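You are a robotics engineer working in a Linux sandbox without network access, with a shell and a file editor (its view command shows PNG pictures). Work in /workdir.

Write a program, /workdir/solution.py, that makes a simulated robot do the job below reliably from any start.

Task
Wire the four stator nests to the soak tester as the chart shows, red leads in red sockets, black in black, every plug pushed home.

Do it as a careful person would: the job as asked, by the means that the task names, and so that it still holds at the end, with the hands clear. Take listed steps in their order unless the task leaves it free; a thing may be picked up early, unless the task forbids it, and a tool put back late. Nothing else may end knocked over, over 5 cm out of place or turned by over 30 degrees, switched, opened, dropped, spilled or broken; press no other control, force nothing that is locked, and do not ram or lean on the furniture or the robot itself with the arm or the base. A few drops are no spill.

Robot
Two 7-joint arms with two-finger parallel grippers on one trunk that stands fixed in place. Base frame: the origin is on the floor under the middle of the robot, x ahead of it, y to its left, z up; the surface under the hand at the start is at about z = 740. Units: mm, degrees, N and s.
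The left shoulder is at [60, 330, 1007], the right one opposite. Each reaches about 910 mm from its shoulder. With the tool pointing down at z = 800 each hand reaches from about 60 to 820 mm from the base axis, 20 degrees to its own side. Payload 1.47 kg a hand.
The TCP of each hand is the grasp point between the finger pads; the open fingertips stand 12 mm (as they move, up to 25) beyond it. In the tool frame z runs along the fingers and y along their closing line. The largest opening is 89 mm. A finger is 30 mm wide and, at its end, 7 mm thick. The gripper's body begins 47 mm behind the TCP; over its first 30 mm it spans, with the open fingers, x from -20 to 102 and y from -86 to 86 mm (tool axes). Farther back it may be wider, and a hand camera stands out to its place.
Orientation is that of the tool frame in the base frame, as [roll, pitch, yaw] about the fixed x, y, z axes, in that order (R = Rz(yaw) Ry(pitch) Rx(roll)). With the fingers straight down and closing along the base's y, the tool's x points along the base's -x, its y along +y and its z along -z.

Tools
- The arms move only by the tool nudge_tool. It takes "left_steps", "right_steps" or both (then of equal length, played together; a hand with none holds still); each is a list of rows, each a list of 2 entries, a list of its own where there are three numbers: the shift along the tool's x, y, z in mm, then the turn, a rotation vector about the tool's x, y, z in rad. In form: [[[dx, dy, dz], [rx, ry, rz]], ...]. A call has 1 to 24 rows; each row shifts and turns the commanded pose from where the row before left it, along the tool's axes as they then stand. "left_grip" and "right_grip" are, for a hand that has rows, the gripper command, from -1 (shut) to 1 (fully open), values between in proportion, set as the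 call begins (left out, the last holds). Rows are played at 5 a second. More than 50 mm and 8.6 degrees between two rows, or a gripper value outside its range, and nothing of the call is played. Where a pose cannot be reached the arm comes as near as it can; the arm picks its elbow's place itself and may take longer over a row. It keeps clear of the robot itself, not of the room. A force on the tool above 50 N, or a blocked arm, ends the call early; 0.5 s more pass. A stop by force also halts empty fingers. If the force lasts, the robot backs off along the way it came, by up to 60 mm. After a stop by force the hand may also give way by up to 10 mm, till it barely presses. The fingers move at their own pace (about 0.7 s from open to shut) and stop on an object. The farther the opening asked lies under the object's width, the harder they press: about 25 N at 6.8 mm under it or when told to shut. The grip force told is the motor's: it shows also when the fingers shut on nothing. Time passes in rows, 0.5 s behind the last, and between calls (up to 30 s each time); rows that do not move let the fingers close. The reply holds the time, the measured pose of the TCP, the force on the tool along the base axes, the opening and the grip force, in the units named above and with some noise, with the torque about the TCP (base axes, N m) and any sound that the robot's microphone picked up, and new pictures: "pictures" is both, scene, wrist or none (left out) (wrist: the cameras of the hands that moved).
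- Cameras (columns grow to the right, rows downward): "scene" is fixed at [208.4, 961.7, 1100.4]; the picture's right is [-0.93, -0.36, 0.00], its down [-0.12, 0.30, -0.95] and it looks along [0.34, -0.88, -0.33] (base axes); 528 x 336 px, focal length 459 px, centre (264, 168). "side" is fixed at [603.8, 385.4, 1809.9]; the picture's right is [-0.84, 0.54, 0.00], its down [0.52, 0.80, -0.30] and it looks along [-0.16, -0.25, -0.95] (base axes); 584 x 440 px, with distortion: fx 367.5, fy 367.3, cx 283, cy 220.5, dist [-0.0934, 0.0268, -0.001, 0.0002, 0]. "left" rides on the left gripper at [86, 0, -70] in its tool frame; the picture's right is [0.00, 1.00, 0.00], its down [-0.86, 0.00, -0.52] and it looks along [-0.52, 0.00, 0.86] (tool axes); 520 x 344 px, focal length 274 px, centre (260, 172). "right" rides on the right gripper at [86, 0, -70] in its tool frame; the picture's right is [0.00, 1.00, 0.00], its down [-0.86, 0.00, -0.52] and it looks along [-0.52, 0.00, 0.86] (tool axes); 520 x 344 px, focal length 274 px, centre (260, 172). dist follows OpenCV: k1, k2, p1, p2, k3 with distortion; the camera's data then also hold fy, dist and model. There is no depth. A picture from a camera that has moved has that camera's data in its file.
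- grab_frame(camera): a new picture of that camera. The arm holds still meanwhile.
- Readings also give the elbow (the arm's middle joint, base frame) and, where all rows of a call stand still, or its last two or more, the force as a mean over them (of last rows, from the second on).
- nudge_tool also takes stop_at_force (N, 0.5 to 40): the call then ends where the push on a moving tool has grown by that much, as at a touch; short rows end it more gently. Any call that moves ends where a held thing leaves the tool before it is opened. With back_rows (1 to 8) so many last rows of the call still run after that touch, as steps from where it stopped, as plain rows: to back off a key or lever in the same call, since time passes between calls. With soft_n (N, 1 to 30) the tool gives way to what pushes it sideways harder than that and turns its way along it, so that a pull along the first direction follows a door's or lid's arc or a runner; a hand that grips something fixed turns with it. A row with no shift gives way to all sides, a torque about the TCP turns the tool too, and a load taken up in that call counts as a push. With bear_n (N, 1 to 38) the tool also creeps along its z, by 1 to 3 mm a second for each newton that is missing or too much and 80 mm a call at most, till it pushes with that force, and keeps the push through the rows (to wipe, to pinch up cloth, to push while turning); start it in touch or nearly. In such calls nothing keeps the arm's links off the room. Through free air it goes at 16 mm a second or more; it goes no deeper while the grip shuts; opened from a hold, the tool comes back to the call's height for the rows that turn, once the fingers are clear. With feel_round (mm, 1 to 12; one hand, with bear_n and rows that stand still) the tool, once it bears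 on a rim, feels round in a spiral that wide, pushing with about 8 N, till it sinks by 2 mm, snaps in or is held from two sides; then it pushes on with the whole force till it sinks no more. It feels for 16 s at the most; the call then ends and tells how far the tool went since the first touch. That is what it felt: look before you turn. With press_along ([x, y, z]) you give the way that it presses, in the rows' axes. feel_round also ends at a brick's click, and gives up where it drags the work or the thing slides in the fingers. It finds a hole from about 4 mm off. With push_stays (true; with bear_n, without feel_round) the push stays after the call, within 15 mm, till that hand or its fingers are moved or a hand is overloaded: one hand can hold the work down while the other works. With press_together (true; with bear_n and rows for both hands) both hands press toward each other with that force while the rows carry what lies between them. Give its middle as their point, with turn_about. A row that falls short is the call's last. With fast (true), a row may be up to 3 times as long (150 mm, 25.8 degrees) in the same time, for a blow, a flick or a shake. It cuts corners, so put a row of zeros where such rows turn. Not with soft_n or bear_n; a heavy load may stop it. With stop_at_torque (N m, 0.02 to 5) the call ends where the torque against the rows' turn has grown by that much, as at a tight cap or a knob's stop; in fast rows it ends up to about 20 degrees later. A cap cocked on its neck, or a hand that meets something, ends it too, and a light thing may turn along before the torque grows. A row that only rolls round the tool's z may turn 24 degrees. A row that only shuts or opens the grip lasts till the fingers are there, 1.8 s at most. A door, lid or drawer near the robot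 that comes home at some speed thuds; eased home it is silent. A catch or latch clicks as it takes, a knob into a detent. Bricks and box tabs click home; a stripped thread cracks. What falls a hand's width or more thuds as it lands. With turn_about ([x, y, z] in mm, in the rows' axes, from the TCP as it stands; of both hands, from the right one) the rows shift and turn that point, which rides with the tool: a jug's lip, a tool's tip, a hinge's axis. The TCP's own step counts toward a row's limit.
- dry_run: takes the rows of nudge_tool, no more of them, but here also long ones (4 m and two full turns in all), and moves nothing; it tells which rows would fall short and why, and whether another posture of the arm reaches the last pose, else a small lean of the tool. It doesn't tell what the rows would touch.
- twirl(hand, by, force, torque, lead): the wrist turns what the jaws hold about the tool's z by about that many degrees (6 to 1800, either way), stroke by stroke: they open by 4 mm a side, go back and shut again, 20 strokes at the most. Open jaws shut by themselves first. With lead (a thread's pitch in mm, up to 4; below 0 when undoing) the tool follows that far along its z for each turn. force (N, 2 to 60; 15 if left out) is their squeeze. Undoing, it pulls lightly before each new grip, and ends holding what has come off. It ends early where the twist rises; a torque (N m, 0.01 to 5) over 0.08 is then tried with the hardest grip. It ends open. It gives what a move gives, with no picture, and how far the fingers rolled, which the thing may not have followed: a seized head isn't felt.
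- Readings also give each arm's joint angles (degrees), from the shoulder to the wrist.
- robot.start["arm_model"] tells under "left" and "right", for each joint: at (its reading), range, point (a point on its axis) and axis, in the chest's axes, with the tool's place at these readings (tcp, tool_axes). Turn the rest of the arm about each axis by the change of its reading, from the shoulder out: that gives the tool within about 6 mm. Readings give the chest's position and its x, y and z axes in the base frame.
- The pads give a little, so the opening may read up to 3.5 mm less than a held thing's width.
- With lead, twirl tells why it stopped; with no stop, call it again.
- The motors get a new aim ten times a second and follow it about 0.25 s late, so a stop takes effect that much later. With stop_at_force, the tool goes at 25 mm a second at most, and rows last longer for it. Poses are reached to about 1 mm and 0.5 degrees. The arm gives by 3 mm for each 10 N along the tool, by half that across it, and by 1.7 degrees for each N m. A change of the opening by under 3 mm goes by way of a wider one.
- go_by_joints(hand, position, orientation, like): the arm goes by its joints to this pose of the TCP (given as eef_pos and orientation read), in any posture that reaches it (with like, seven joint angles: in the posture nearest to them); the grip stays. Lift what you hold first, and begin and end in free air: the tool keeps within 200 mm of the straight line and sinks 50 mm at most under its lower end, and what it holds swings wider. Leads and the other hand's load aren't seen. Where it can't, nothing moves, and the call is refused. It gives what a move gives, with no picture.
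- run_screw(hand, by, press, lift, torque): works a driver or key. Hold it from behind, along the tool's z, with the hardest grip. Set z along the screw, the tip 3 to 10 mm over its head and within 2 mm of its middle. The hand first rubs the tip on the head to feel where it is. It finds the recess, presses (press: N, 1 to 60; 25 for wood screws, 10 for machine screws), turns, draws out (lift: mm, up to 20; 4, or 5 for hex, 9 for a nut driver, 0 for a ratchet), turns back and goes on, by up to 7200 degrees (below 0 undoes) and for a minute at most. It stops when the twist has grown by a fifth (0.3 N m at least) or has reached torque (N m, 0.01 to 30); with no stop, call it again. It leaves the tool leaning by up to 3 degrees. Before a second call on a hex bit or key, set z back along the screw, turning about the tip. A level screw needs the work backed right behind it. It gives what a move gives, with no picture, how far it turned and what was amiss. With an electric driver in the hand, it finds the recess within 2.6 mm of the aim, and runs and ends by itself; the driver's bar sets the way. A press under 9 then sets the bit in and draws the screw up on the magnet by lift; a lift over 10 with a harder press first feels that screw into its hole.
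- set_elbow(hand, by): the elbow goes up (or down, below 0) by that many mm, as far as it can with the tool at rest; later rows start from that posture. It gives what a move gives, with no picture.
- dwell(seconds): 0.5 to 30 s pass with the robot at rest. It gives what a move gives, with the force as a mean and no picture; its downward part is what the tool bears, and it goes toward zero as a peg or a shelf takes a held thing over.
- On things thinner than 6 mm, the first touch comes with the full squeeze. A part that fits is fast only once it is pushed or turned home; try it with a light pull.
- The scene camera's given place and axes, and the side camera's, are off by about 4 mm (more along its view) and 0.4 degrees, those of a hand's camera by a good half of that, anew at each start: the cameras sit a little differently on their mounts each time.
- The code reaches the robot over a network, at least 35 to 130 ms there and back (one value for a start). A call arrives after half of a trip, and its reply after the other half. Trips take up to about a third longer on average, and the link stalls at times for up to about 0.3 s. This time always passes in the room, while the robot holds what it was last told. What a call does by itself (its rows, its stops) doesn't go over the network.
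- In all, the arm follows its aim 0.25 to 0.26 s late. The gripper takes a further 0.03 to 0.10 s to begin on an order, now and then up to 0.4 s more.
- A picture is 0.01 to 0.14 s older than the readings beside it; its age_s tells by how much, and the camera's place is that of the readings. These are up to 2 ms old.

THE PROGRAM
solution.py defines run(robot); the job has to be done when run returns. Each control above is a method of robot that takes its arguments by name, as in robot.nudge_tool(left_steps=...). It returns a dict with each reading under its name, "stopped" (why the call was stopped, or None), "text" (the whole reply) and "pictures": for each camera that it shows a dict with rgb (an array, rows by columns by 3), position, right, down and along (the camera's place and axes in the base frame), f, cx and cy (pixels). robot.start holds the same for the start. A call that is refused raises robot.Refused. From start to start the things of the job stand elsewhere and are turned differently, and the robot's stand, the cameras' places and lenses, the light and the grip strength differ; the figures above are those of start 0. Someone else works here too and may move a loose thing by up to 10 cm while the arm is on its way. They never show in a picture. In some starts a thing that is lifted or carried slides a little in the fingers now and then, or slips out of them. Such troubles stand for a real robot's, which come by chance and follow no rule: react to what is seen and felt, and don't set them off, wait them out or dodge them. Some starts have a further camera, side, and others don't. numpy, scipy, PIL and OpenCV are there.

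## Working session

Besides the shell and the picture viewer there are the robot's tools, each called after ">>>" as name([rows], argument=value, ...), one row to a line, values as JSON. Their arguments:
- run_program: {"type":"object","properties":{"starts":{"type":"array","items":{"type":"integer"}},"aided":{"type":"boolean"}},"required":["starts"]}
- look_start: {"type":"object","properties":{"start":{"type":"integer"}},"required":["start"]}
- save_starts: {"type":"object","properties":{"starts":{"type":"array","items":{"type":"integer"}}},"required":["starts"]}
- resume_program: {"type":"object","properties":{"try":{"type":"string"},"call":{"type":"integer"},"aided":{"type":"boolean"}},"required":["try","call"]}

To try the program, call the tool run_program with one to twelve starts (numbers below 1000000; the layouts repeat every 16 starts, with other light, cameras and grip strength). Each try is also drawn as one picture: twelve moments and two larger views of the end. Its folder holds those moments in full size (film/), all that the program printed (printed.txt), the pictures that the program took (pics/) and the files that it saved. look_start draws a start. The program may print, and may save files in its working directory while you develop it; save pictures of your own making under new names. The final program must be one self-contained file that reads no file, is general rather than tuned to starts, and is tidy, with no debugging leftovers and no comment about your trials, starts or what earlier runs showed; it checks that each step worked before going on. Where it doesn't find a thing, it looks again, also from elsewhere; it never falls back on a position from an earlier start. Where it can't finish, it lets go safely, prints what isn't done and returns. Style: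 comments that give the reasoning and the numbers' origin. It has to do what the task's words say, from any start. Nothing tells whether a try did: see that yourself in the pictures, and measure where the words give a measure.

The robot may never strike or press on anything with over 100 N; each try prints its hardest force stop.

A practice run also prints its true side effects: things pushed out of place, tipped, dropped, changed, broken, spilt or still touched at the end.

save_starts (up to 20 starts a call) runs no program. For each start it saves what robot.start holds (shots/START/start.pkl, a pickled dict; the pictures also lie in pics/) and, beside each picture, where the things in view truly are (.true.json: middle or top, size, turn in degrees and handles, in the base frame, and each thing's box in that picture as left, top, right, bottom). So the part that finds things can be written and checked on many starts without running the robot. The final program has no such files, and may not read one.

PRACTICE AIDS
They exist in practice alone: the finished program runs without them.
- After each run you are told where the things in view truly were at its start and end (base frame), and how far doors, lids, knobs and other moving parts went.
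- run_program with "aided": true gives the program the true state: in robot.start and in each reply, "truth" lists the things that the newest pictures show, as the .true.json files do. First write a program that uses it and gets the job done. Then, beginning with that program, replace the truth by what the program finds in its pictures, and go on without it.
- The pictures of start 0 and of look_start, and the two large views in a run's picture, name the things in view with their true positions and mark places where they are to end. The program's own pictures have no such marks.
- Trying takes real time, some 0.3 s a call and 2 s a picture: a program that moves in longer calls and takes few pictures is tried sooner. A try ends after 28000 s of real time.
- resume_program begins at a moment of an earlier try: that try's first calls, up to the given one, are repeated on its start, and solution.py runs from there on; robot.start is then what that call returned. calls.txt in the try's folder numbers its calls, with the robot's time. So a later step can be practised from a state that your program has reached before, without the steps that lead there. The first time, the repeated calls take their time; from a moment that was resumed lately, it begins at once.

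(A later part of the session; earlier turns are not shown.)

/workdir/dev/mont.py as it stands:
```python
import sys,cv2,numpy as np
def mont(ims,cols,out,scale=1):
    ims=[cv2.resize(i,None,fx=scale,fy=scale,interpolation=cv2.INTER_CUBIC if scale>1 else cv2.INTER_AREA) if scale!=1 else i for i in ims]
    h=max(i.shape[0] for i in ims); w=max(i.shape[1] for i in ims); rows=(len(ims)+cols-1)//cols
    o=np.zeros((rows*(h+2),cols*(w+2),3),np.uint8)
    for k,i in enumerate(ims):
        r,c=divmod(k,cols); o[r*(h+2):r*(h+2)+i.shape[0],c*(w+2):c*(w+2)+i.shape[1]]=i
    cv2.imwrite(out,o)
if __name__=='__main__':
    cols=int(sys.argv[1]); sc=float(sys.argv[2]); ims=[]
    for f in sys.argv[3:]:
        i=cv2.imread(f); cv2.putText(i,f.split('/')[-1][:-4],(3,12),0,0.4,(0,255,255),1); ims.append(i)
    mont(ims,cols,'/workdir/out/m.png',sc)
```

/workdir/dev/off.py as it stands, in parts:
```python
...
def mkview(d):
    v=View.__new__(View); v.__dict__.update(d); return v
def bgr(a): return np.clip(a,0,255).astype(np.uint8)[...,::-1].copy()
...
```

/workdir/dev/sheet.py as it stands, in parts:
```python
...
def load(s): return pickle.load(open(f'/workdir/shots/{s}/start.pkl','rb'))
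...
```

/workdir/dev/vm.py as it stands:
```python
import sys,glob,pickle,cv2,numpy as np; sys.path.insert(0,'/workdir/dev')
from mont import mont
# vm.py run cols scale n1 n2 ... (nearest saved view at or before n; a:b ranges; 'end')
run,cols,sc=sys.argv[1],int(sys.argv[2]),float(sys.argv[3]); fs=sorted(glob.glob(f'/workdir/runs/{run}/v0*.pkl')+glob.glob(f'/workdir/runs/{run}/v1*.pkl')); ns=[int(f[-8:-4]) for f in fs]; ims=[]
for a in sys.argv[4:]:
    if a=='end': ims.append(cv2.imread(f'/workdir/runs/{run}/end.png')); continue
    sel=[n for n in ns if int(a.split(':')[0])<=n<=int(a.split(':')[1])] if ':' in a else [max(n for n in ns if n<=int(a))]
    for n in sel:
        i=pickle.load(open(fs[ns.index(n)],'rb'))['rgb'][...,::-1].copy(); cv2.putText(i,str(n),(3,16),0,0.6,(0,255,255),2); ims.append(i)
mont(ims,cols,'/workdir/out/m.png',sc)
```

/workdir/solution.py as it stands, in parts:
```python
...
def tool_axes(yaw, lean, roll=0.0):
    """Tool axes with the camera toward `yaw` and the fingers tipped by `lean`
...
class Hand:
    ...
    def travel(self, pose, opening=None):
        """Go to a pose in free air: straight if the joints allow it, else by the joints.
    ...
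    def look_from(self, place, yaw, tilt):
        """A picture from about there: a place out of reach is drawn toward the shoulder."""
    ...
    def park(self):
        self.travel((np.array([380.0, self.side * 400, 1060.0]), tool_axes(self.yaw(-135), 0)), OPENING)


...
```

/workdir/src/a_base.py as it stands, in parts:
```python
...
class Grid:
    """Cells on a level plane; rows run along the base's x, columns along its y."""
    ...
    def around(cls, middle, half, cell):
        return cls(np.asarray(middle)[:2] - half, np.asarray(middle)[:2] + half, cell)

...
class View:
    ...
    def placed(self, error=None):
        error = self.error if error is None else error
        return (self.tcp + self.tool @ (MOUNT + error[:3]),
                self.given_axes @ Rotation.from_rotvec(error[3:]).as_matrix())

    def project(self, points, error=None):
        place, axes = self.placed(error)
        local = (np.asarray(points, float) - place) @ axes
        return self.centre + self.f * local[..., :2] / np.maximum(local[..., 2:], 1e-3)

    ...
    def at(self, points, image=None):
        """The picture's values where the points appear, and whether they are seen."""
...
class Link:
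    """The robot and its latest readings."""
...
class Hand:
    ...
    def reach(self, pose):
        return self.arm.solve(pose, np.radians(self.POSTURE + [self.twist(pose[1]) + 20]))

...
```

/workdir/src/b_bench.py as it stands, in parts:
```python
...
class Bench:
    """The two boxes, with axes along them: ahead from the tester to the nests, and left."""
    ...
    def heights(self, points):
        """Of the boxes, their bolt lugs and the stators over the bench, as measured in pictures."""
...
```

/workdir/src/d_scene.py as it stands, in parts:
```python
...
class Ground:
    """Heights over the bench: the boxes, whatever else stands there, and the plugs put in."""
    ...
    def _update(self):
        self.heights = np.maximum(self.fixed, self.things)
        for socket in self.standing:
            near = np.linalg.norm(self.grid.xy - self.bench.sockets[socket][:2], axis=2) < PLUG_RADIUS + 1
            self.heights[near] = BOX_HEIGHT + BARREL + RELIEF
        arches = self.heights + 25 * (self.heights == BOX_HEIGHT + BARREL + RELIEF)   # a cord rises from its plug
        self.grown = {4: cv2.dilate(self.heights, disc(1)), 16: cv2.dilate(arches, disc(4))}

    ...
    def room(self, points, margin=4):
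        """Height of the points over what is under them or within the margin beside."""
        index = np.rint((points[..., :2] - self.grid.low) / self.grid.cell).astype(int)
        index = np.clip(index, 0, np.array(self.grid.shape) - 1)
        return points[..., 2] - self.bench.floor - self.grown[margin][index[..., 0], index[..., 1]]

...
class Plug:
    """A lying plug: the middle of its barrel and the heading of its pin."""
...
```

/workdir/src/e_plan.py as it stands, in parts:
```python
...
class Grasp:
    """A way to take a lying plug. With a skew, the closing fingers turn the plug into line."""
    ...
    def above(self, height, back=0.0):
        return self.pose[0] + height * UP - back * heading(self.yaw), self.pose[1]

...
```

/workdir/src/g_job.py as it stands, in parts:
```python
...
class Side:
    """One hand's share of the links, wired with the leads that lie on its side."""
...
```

View /workdir/out/m.png

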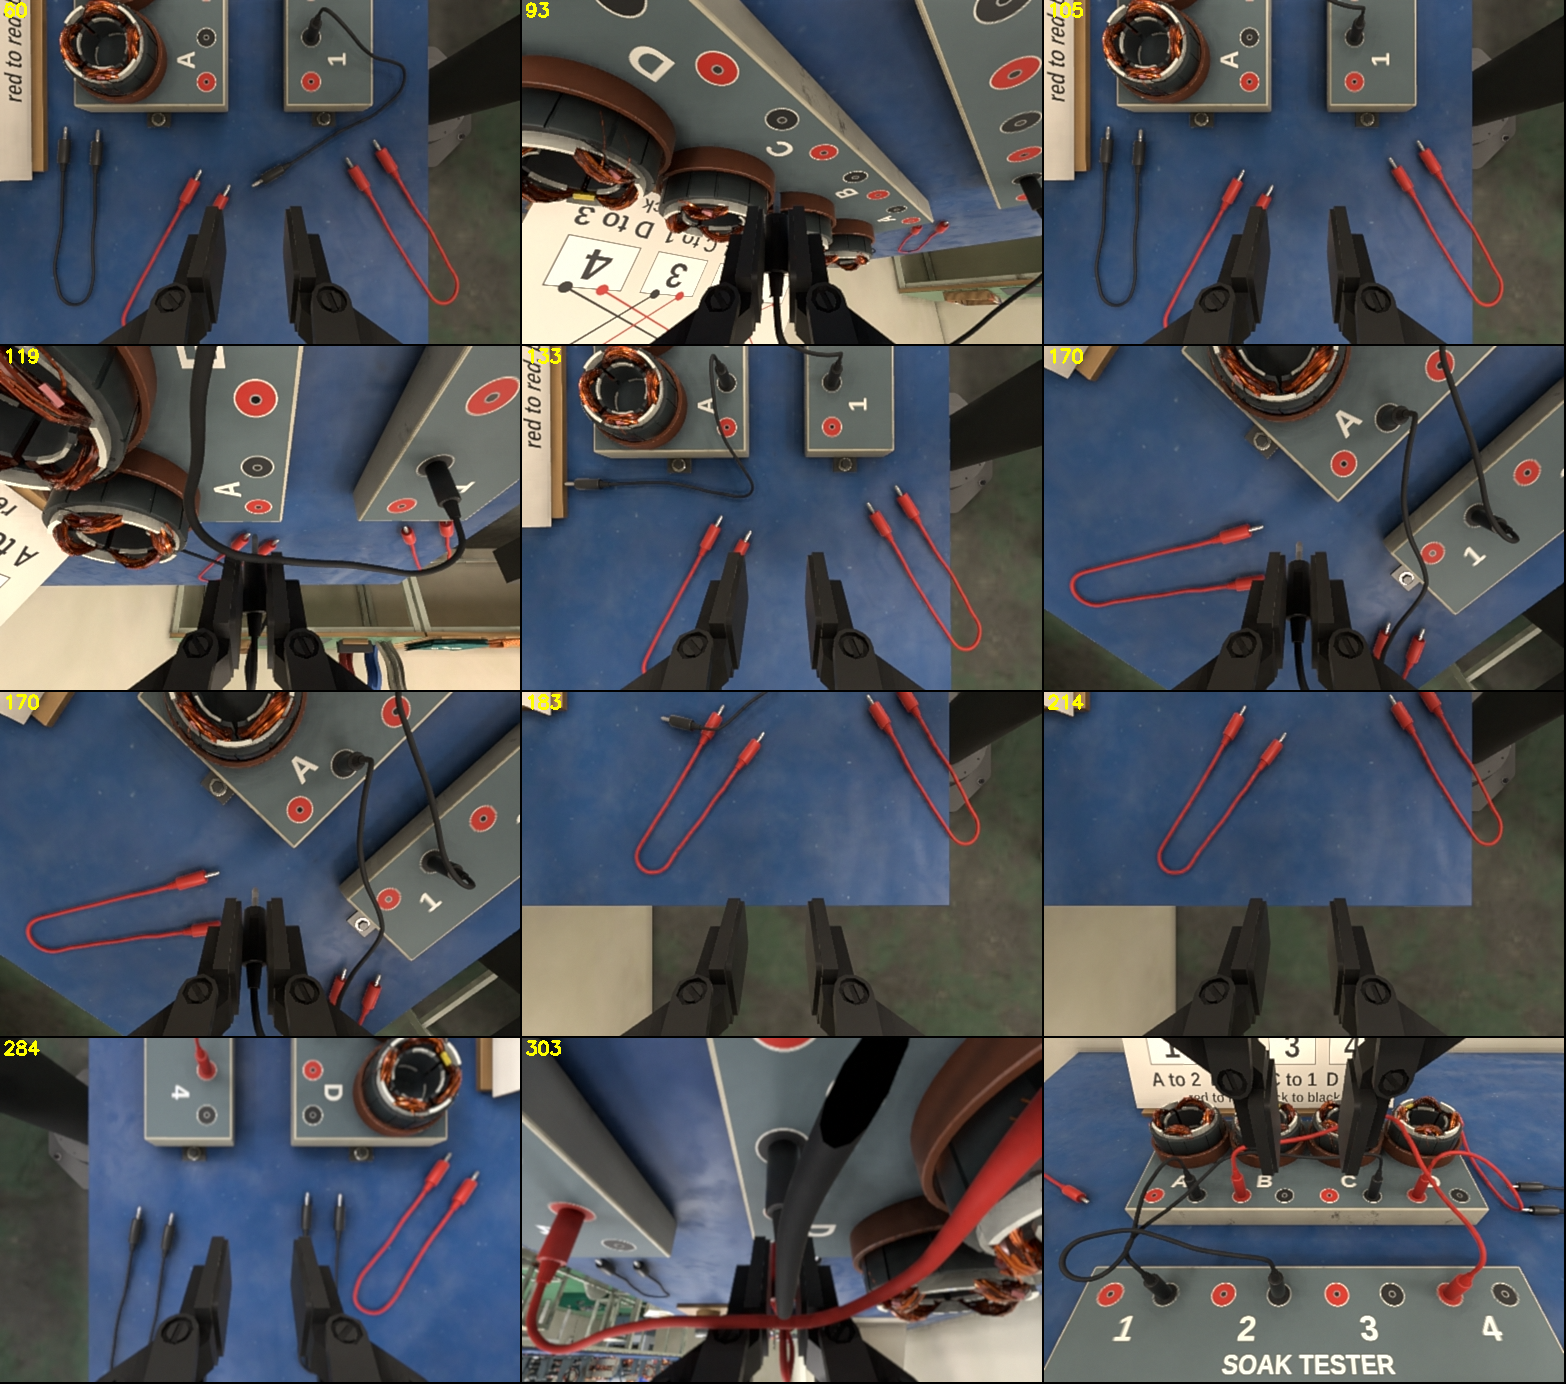

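```bash
cd /workdir && cat >> dev/off.py <<'E'
def say(*a): print(*[(np.round(x,1).tolist() if isinstance(x,np.ndarray) else x) for x in a])
def lv(run,n):
    d=pickle.load(open(f'/workdir/runs/{run}/v{n:04d}.pkl','rb')); d['rgb']=d['rgb'].astype(np.float32); return mkview(d)
def vns(run): return sorted(int(f[-8:-4]) for f in glob.glob(f'/workdir/runs/{run}/v[0-9]*.pkl'))
def sns(run): return sorted(int(f[-8:-4]) for f in glob.glob(f'/workdir/runs/{run}/s[0-9]*.pkl'))
def state(run,n):
    n=max(k for k in sns(run) if k<=n); st=pickle.load(open(f'/workdir/runs/{run}/s{n:04d}.pkl','rb'))
    b=Bench.__new__(Bench); b.__dict__.update(st['bench']); g=Ground(b); g.things=st['things'].astype(float); g.table=st['table']; g.standing=st['standing']; g._update()
    class R: start=st['now']
    h=Hand(Link(R),st['hand']); h.camera_error[:]=st['err']; h.can_follow=lambda w:True
    s=Side(h,g,st['links']); s.open=st['open']; s.n=n; s.st=st
    return s
E
grep -h -B1 -A1 "touch 1[0-9]" runs/009_start9/printed.txt | cut -c1-170 | head -8; cat > dev/t6.py <<'E'
exec(open('/workdir/dev/off.py').read())
for run,n,mid,yaw,skew,high in [('009_start7',324,[795,-268,746.2],-6,15,14.6),('009_start9',60,[678,340,745.7],16,0,None)]:
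    s=state(run,n); g=Grasp(Plug(0,mid,yaw,0),60,skew)
    if high is None: high=float([l for l in open(f'/workdir/runs/{run}/printed.txt') if l.startswith('[64 97] touch')][0].split()[3])
    p,R=g.above(high); G=s.ground; B=s.bench
    gr=Grid.around(p,260,2.0); H=B.heights(gr.xy)
    P=np.dstack([gr.xy,B.floor+H]).reshape(-1,3); L=(P-p)@R; H=H.ravel()
    print(run,high)
    for z in range(-20,-300,-25):
        m=(abs(L[:,2]-z)<12.5)&(H>0)
        if m.any(): r=np.hypot(L[m,0],L[m,1]); k=r.argmin(); print(z,L[m][k].round(),H[m][k],round(r[k]),'  table x',round(L[(abs(L[:,2]-z)<2)&(H==0),0].max()))
    print(s.plan.room(g.pose,4,s.plan.BODY),np.degrees(s.hand.reach(g.pose)).round())
E
python3 dev/t6.py; python3 dev/vm.py 009_start9 3 1 57 59 61 232 237 267; grep -c . runs/009_start9/calls.txt; ls runs/009_start9/film
```

```text
[234 367] LAY [360.0, -315.0, 746.0] -6 0 0 False to [410.0, -330.0, 746.0] -60.0
[239 377] touch 12.1 stopped in row 3 (right hand):  [1.1, -0.1, 1.7] [-0.5, -0.1, 12.1]
[239 377] TROUBLE a finger came down on something
009_start7 14.6
-20 [-17. -51.  -9.] 30.0 54   table x -57
-45 [-31. -56. -33.] 30.0 64   table x -71
-70 [  9. -59. -67.] 82.0 60   table x -86
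-95 [ -1. -62. -84.] 82.0 62   table x -100
-120 [ -14.  -91. -108.] 82.0 92   table x -115
-145 [ -89.  -74. -134.] 30.0 116   table x -129
-170 [-117. -204. -182.] 30.0 236   table x -144
-195 [-127.  -86. -199.] 30.0 153   table x -158
-220 [-133.  -88. -209.] 30.0 159   table x -173
16.171276694069775 [-19.  63.  32. 102.   7. -39. -35.]
009_start9 5.9
-20 [-34.  39. -15.] 9.0 52   table x -46
-45 [-45.  33. -33.] 9.0 56   table x -61
-70 [-35.  51. -59.] 30.0 62   table x -75
-95 [-50.  43. -84.] 30.0 66   table x -90
-120 [ -64.   34. -109.] 30.0 73   table x -104
-145 [ -78.  131. -133.] 30.0 152   table x -118
-170 [ -97.   16. -166.] 30.0 98   table x -133
-195 [-107.   12. -183.] 30.0 107   table x -147
438
00_0s.png
01_27s.png
02_55s.png
03_80s.png
04_105s.png
05_139s.png
06_186s.png
07_235s.png
08_294s.png
09_365s.png
10_451s.png
11_541s.pngTraceback (most recent call last):
  File "/workdir/dev/t6.py", line 11, in <module>
    if m.any(): r=np.hypot(L[m,0],L[m,1]); k=r.argmin(); print(z,L[m][k].round(),H[m][k],round(r[k]),'  table x',round(L[(abs(L[:,2]-z)<2)&(H==0),0].max()))
                                                                                                                       ~~~~~~~~~~~~~~~~~~~~~~~~~~~~~~~~~^^
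    return umr_maximum(a, axis, None, out, keepdims, initial, where)
ValueError: zero-size array to reduction operation maximum which has no identity
```

View /workdir/out/m.png

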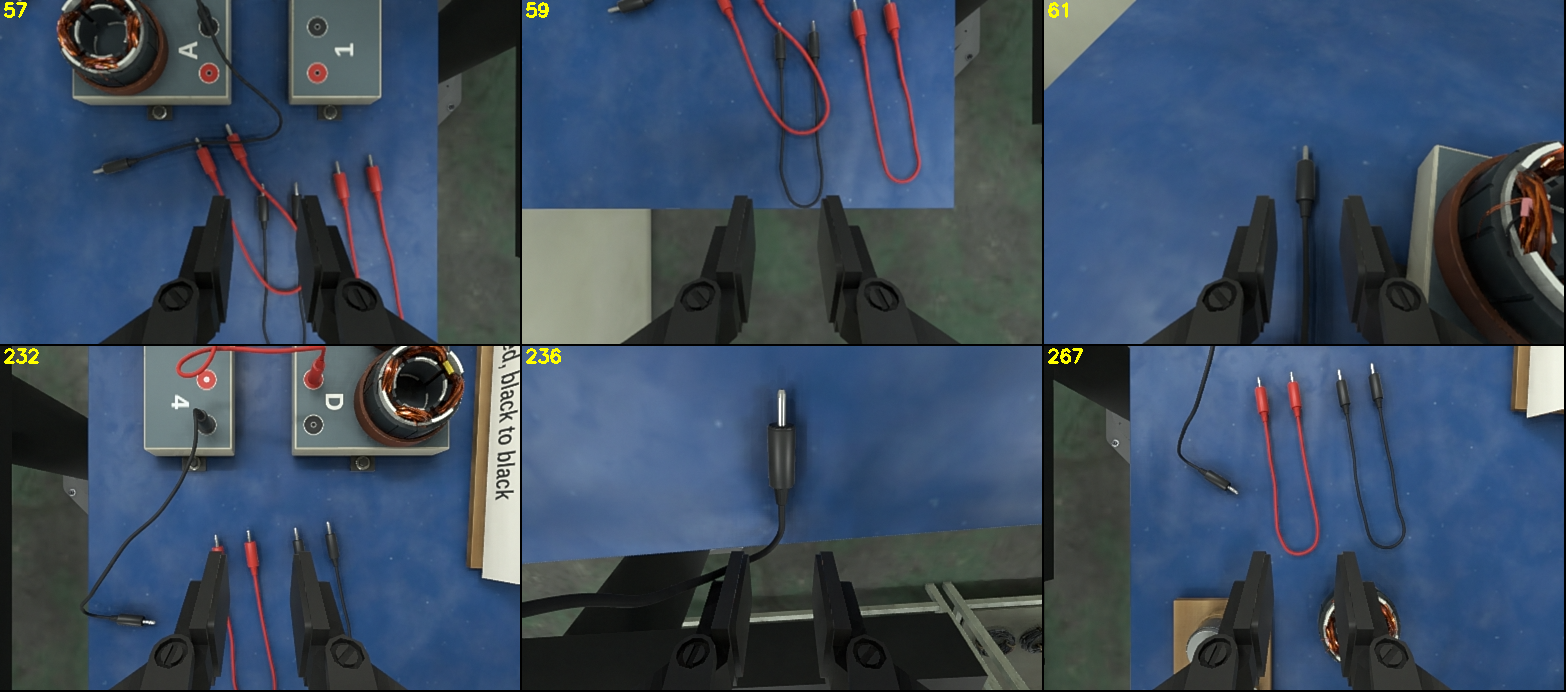

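```bash
cd /workdir && cat > dev/e6.py <<'E'

def run(robot):
    link=Link(robot); L,R=Hand(link,'left'),Hand(link,'right'); out=[]
    L.park()
    for yaw,op in ((180,28),(90,28),(0,28),(-90,12)):
        R.travel((np.array([520.,-150,960]),tool_axes(yaw,0)),op)
        v=L.look_from([520,200,1060],90,88); out.append((v.__dict__,R.pose))
    import pickle; pickle.dump(out,open('o.pkl','wb'))
E
cat src/*.py dev/e6.py > solution.py
```

```text
(no output)
```

>>> run_program(starts=[0], aided=true)

```text
start 0: the program ran to its end; ended at 25 s after 23 calls; force stops 0; side effects: none; picture: runs/010_start0/film.png
truly, at the start (base frame, mm): red lead middle [416.0, 498.0, 744.0]; red plug middle [400.0, 386.0, 746.0], turned 178.0 degrees; red plug middle [440.0, 394.0, 746.0], turned -180.0 degrees; black lead middle [454.0, -290.0, 743.0]; black plug middle [403.0, -192.0, 746.0], turned 13.0 degrees; black plug middle [441.0, -182.0, 746.0], turned -159.0 degrees; red lead middle [534.0, -317.0, 743.0]; red plug middle [508.0, -215.0, 746.0], turned -151.0 degrees; red plug middle [545.0, -205.0, 746.0], turned -6.0 degrees; black lead middle [465.0, 485.0, 744.0]; black plug middle [477.0, 377.0, 746.0], turned 16.0 degrees; black plug middle [514.0, 387.0, 746.0], turned 17.0 degrees; red lead middle [650.0, 430.0, 743.0]; red plug middle [599.0, 333.0, 746.0], turned -12.0 degrees; red plug middle [635.0, 322.0, 746.0], turned 98.0 degrees; black lead middle [629.0, -307.0, 743.0]
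truly, at the end (base frame, mm): red lead middle [416.0, 498.0, 744.0]; red plug middle [400.0, 386.0, 746.0], turned 178.0 degrees; red plug middle [440.0, 394.0, 746.0], turned -180.0 degrees; black lead middle [454.0, -290.0, 743.0]; black plug middle [403.0, -192.0, 746.0], turned 13.0 degrees; black plug middle [441.0, -182.0, 746.0], turned -159.0 degrees; red lead middle [534.0, -317.0, 743.0]; red plug middle [508.0, -215.0, 746.0], turned -151.0 degrees; red plug middle [545.0, -205.0, 746.0], turned -6.0 degrees; black lead middle [465.0, 485.0, 744.0]; black plug middle [477.0, 377.0, 746.0], turned 16.0 degrees; black plug middle [514.0, 387.0, 746.0], turned 17.0 degrees; red lead middle [650.0, 430.0, 743.0]; red plug middle [599.0, 333.0, 746.0], turned -12.0 degrees; red plug middle [635.0, 322.0, 746.0], turned 98.0 degrees; black lead middle [629.0, -307.0, 743.0]
```

```bash
cd /workdir && cat > dev/t7.py <<'E'
exec(open('/workdir/dev/off.py').read())
O=pickle.load(open('/workdir/runs/010_start0/o.pkl','rb')); ims=[]
for d,(p,R) in O:
    v=mkview(d); eye=(v.placed()[0]-p)@R; k=0 if abs(eye[1])>abs(eye[0]) else 1
    z,u=np.mgrid[-290:40:0.5,-120:120:0.5]; P=np.zeros(z.shape+(3,)); P[...,k]=u; P[...,2]=z
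    rgb,_=v.at(p+P@R.T); im=bgr(255*(rgb/255)**0.6)
    for q in range(-100,101,20): im[:,int((q+120)*2)][::4]=(0,255,255); cv2.putText(im,str(q),(int((q+120)*2)-12,655),0,0.35,(0,0,255),1)
    for q in range(-280,30,20): im[int((q+290)*2)][::4]=(0,255,255); cv2.putText(im,str(q),(0,int((q+290)*2)),0,0.35,(0,0,255),1)
    print('xy'[k],eye); ims.append(im)
mont(ims,4,'/workdir/out/m.png',0.85)
E
python3 dev/t7.py
```

```text
x [   0.03  350.49 -101.92]
y [350.03   1.7  -97.45]
x [  -1.51 -348.42 -101.73]
y [-349.97   -1.58 -101.22]
```

View /workdir/out/m.png

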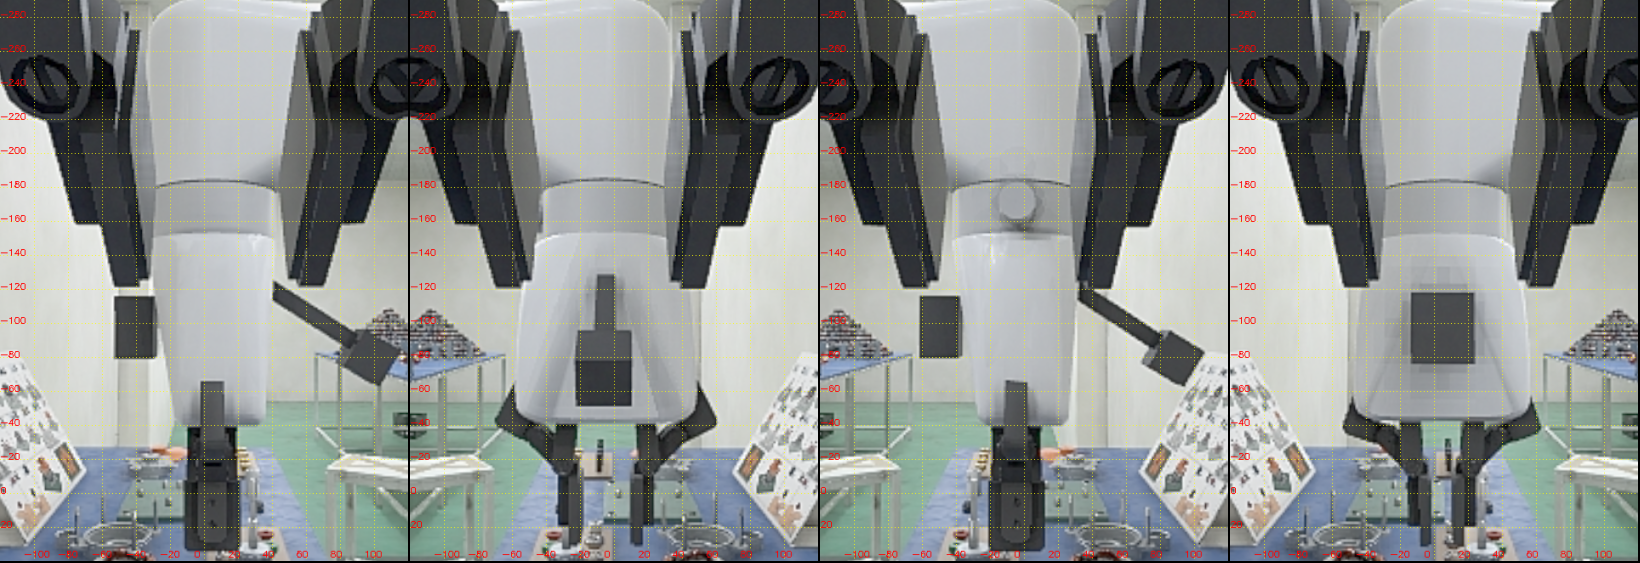

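```bash
cd /workdir && cat > dev/zoom.py <<'E'
exec(open('/workdir/dev/off.py').read())
run=sys.argv[1]; ims=[]
for a in sys.argv[2:]:
    r,n=(a.split('/') if '/' in a else (run,a))
    n=max(k for k in vns(r) if k<=int(n)); v=lv(r,n); im=bgr(255*(v.rgb/255)**0.6)[130:330,205:315]; im=cv2.resize(im,None,fx=2,fy=2,interpolation=cv2.INTER_CUBIC)
    g=Grasp(Plug(0,[0,0,6.],0,0)); 
    for d in(0,14,42,52):
        q=v.project(v.tcp+v.tool@(g.hold.tip-d*g.hold.axis)); y=int((q[1]-130+.25)*2); x=int((q[0]-205+.25)*2); cv2.line(im,(x-45,y),(x-25,y),(0,255,255),1); cv2.line(im,(x+25,y),(x+45,y),(0,255,255),1)
    cv2.putText(im,str(n),(3,16),0,0.6,(0,255,255),2); ims.append(im)
mont(ims,7,'/workdir/out/m.png',1)
E
python3 dev/zoom.py 009_start7 44 47 51 190 194 199 263 009_start9/322 009_start9/327 009_start9/332 009_start9/116 009_start9/121 009_start9/125 272; python3 -c "
import glob;print([f[-8:-4] for f in sorted(glob.glob('/workdir/runs/009_start7/v0*'))][14:70])"
```

```text
['0034', '0036', '0038', '0044', '0047', '0051', '0060', '0062', '0064', '0069', '0078', '0080', '0083', '0089', '0093', '0096', '0105', '0107', '0109', '0116', '0119', '0125', '0133', '0135', '0137', '0144', '0153', '0156', '0159', '0166', '0170', '0181', '0183', '0185', '0190', '0194', '0199', '0212', '0214', '0220', '0222', '0224', '0226', '0228', '0230', '0236', '0239', '0242', '0251', '0253', '0255', '0264', '0268', '0273', '0284', '0286']
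```

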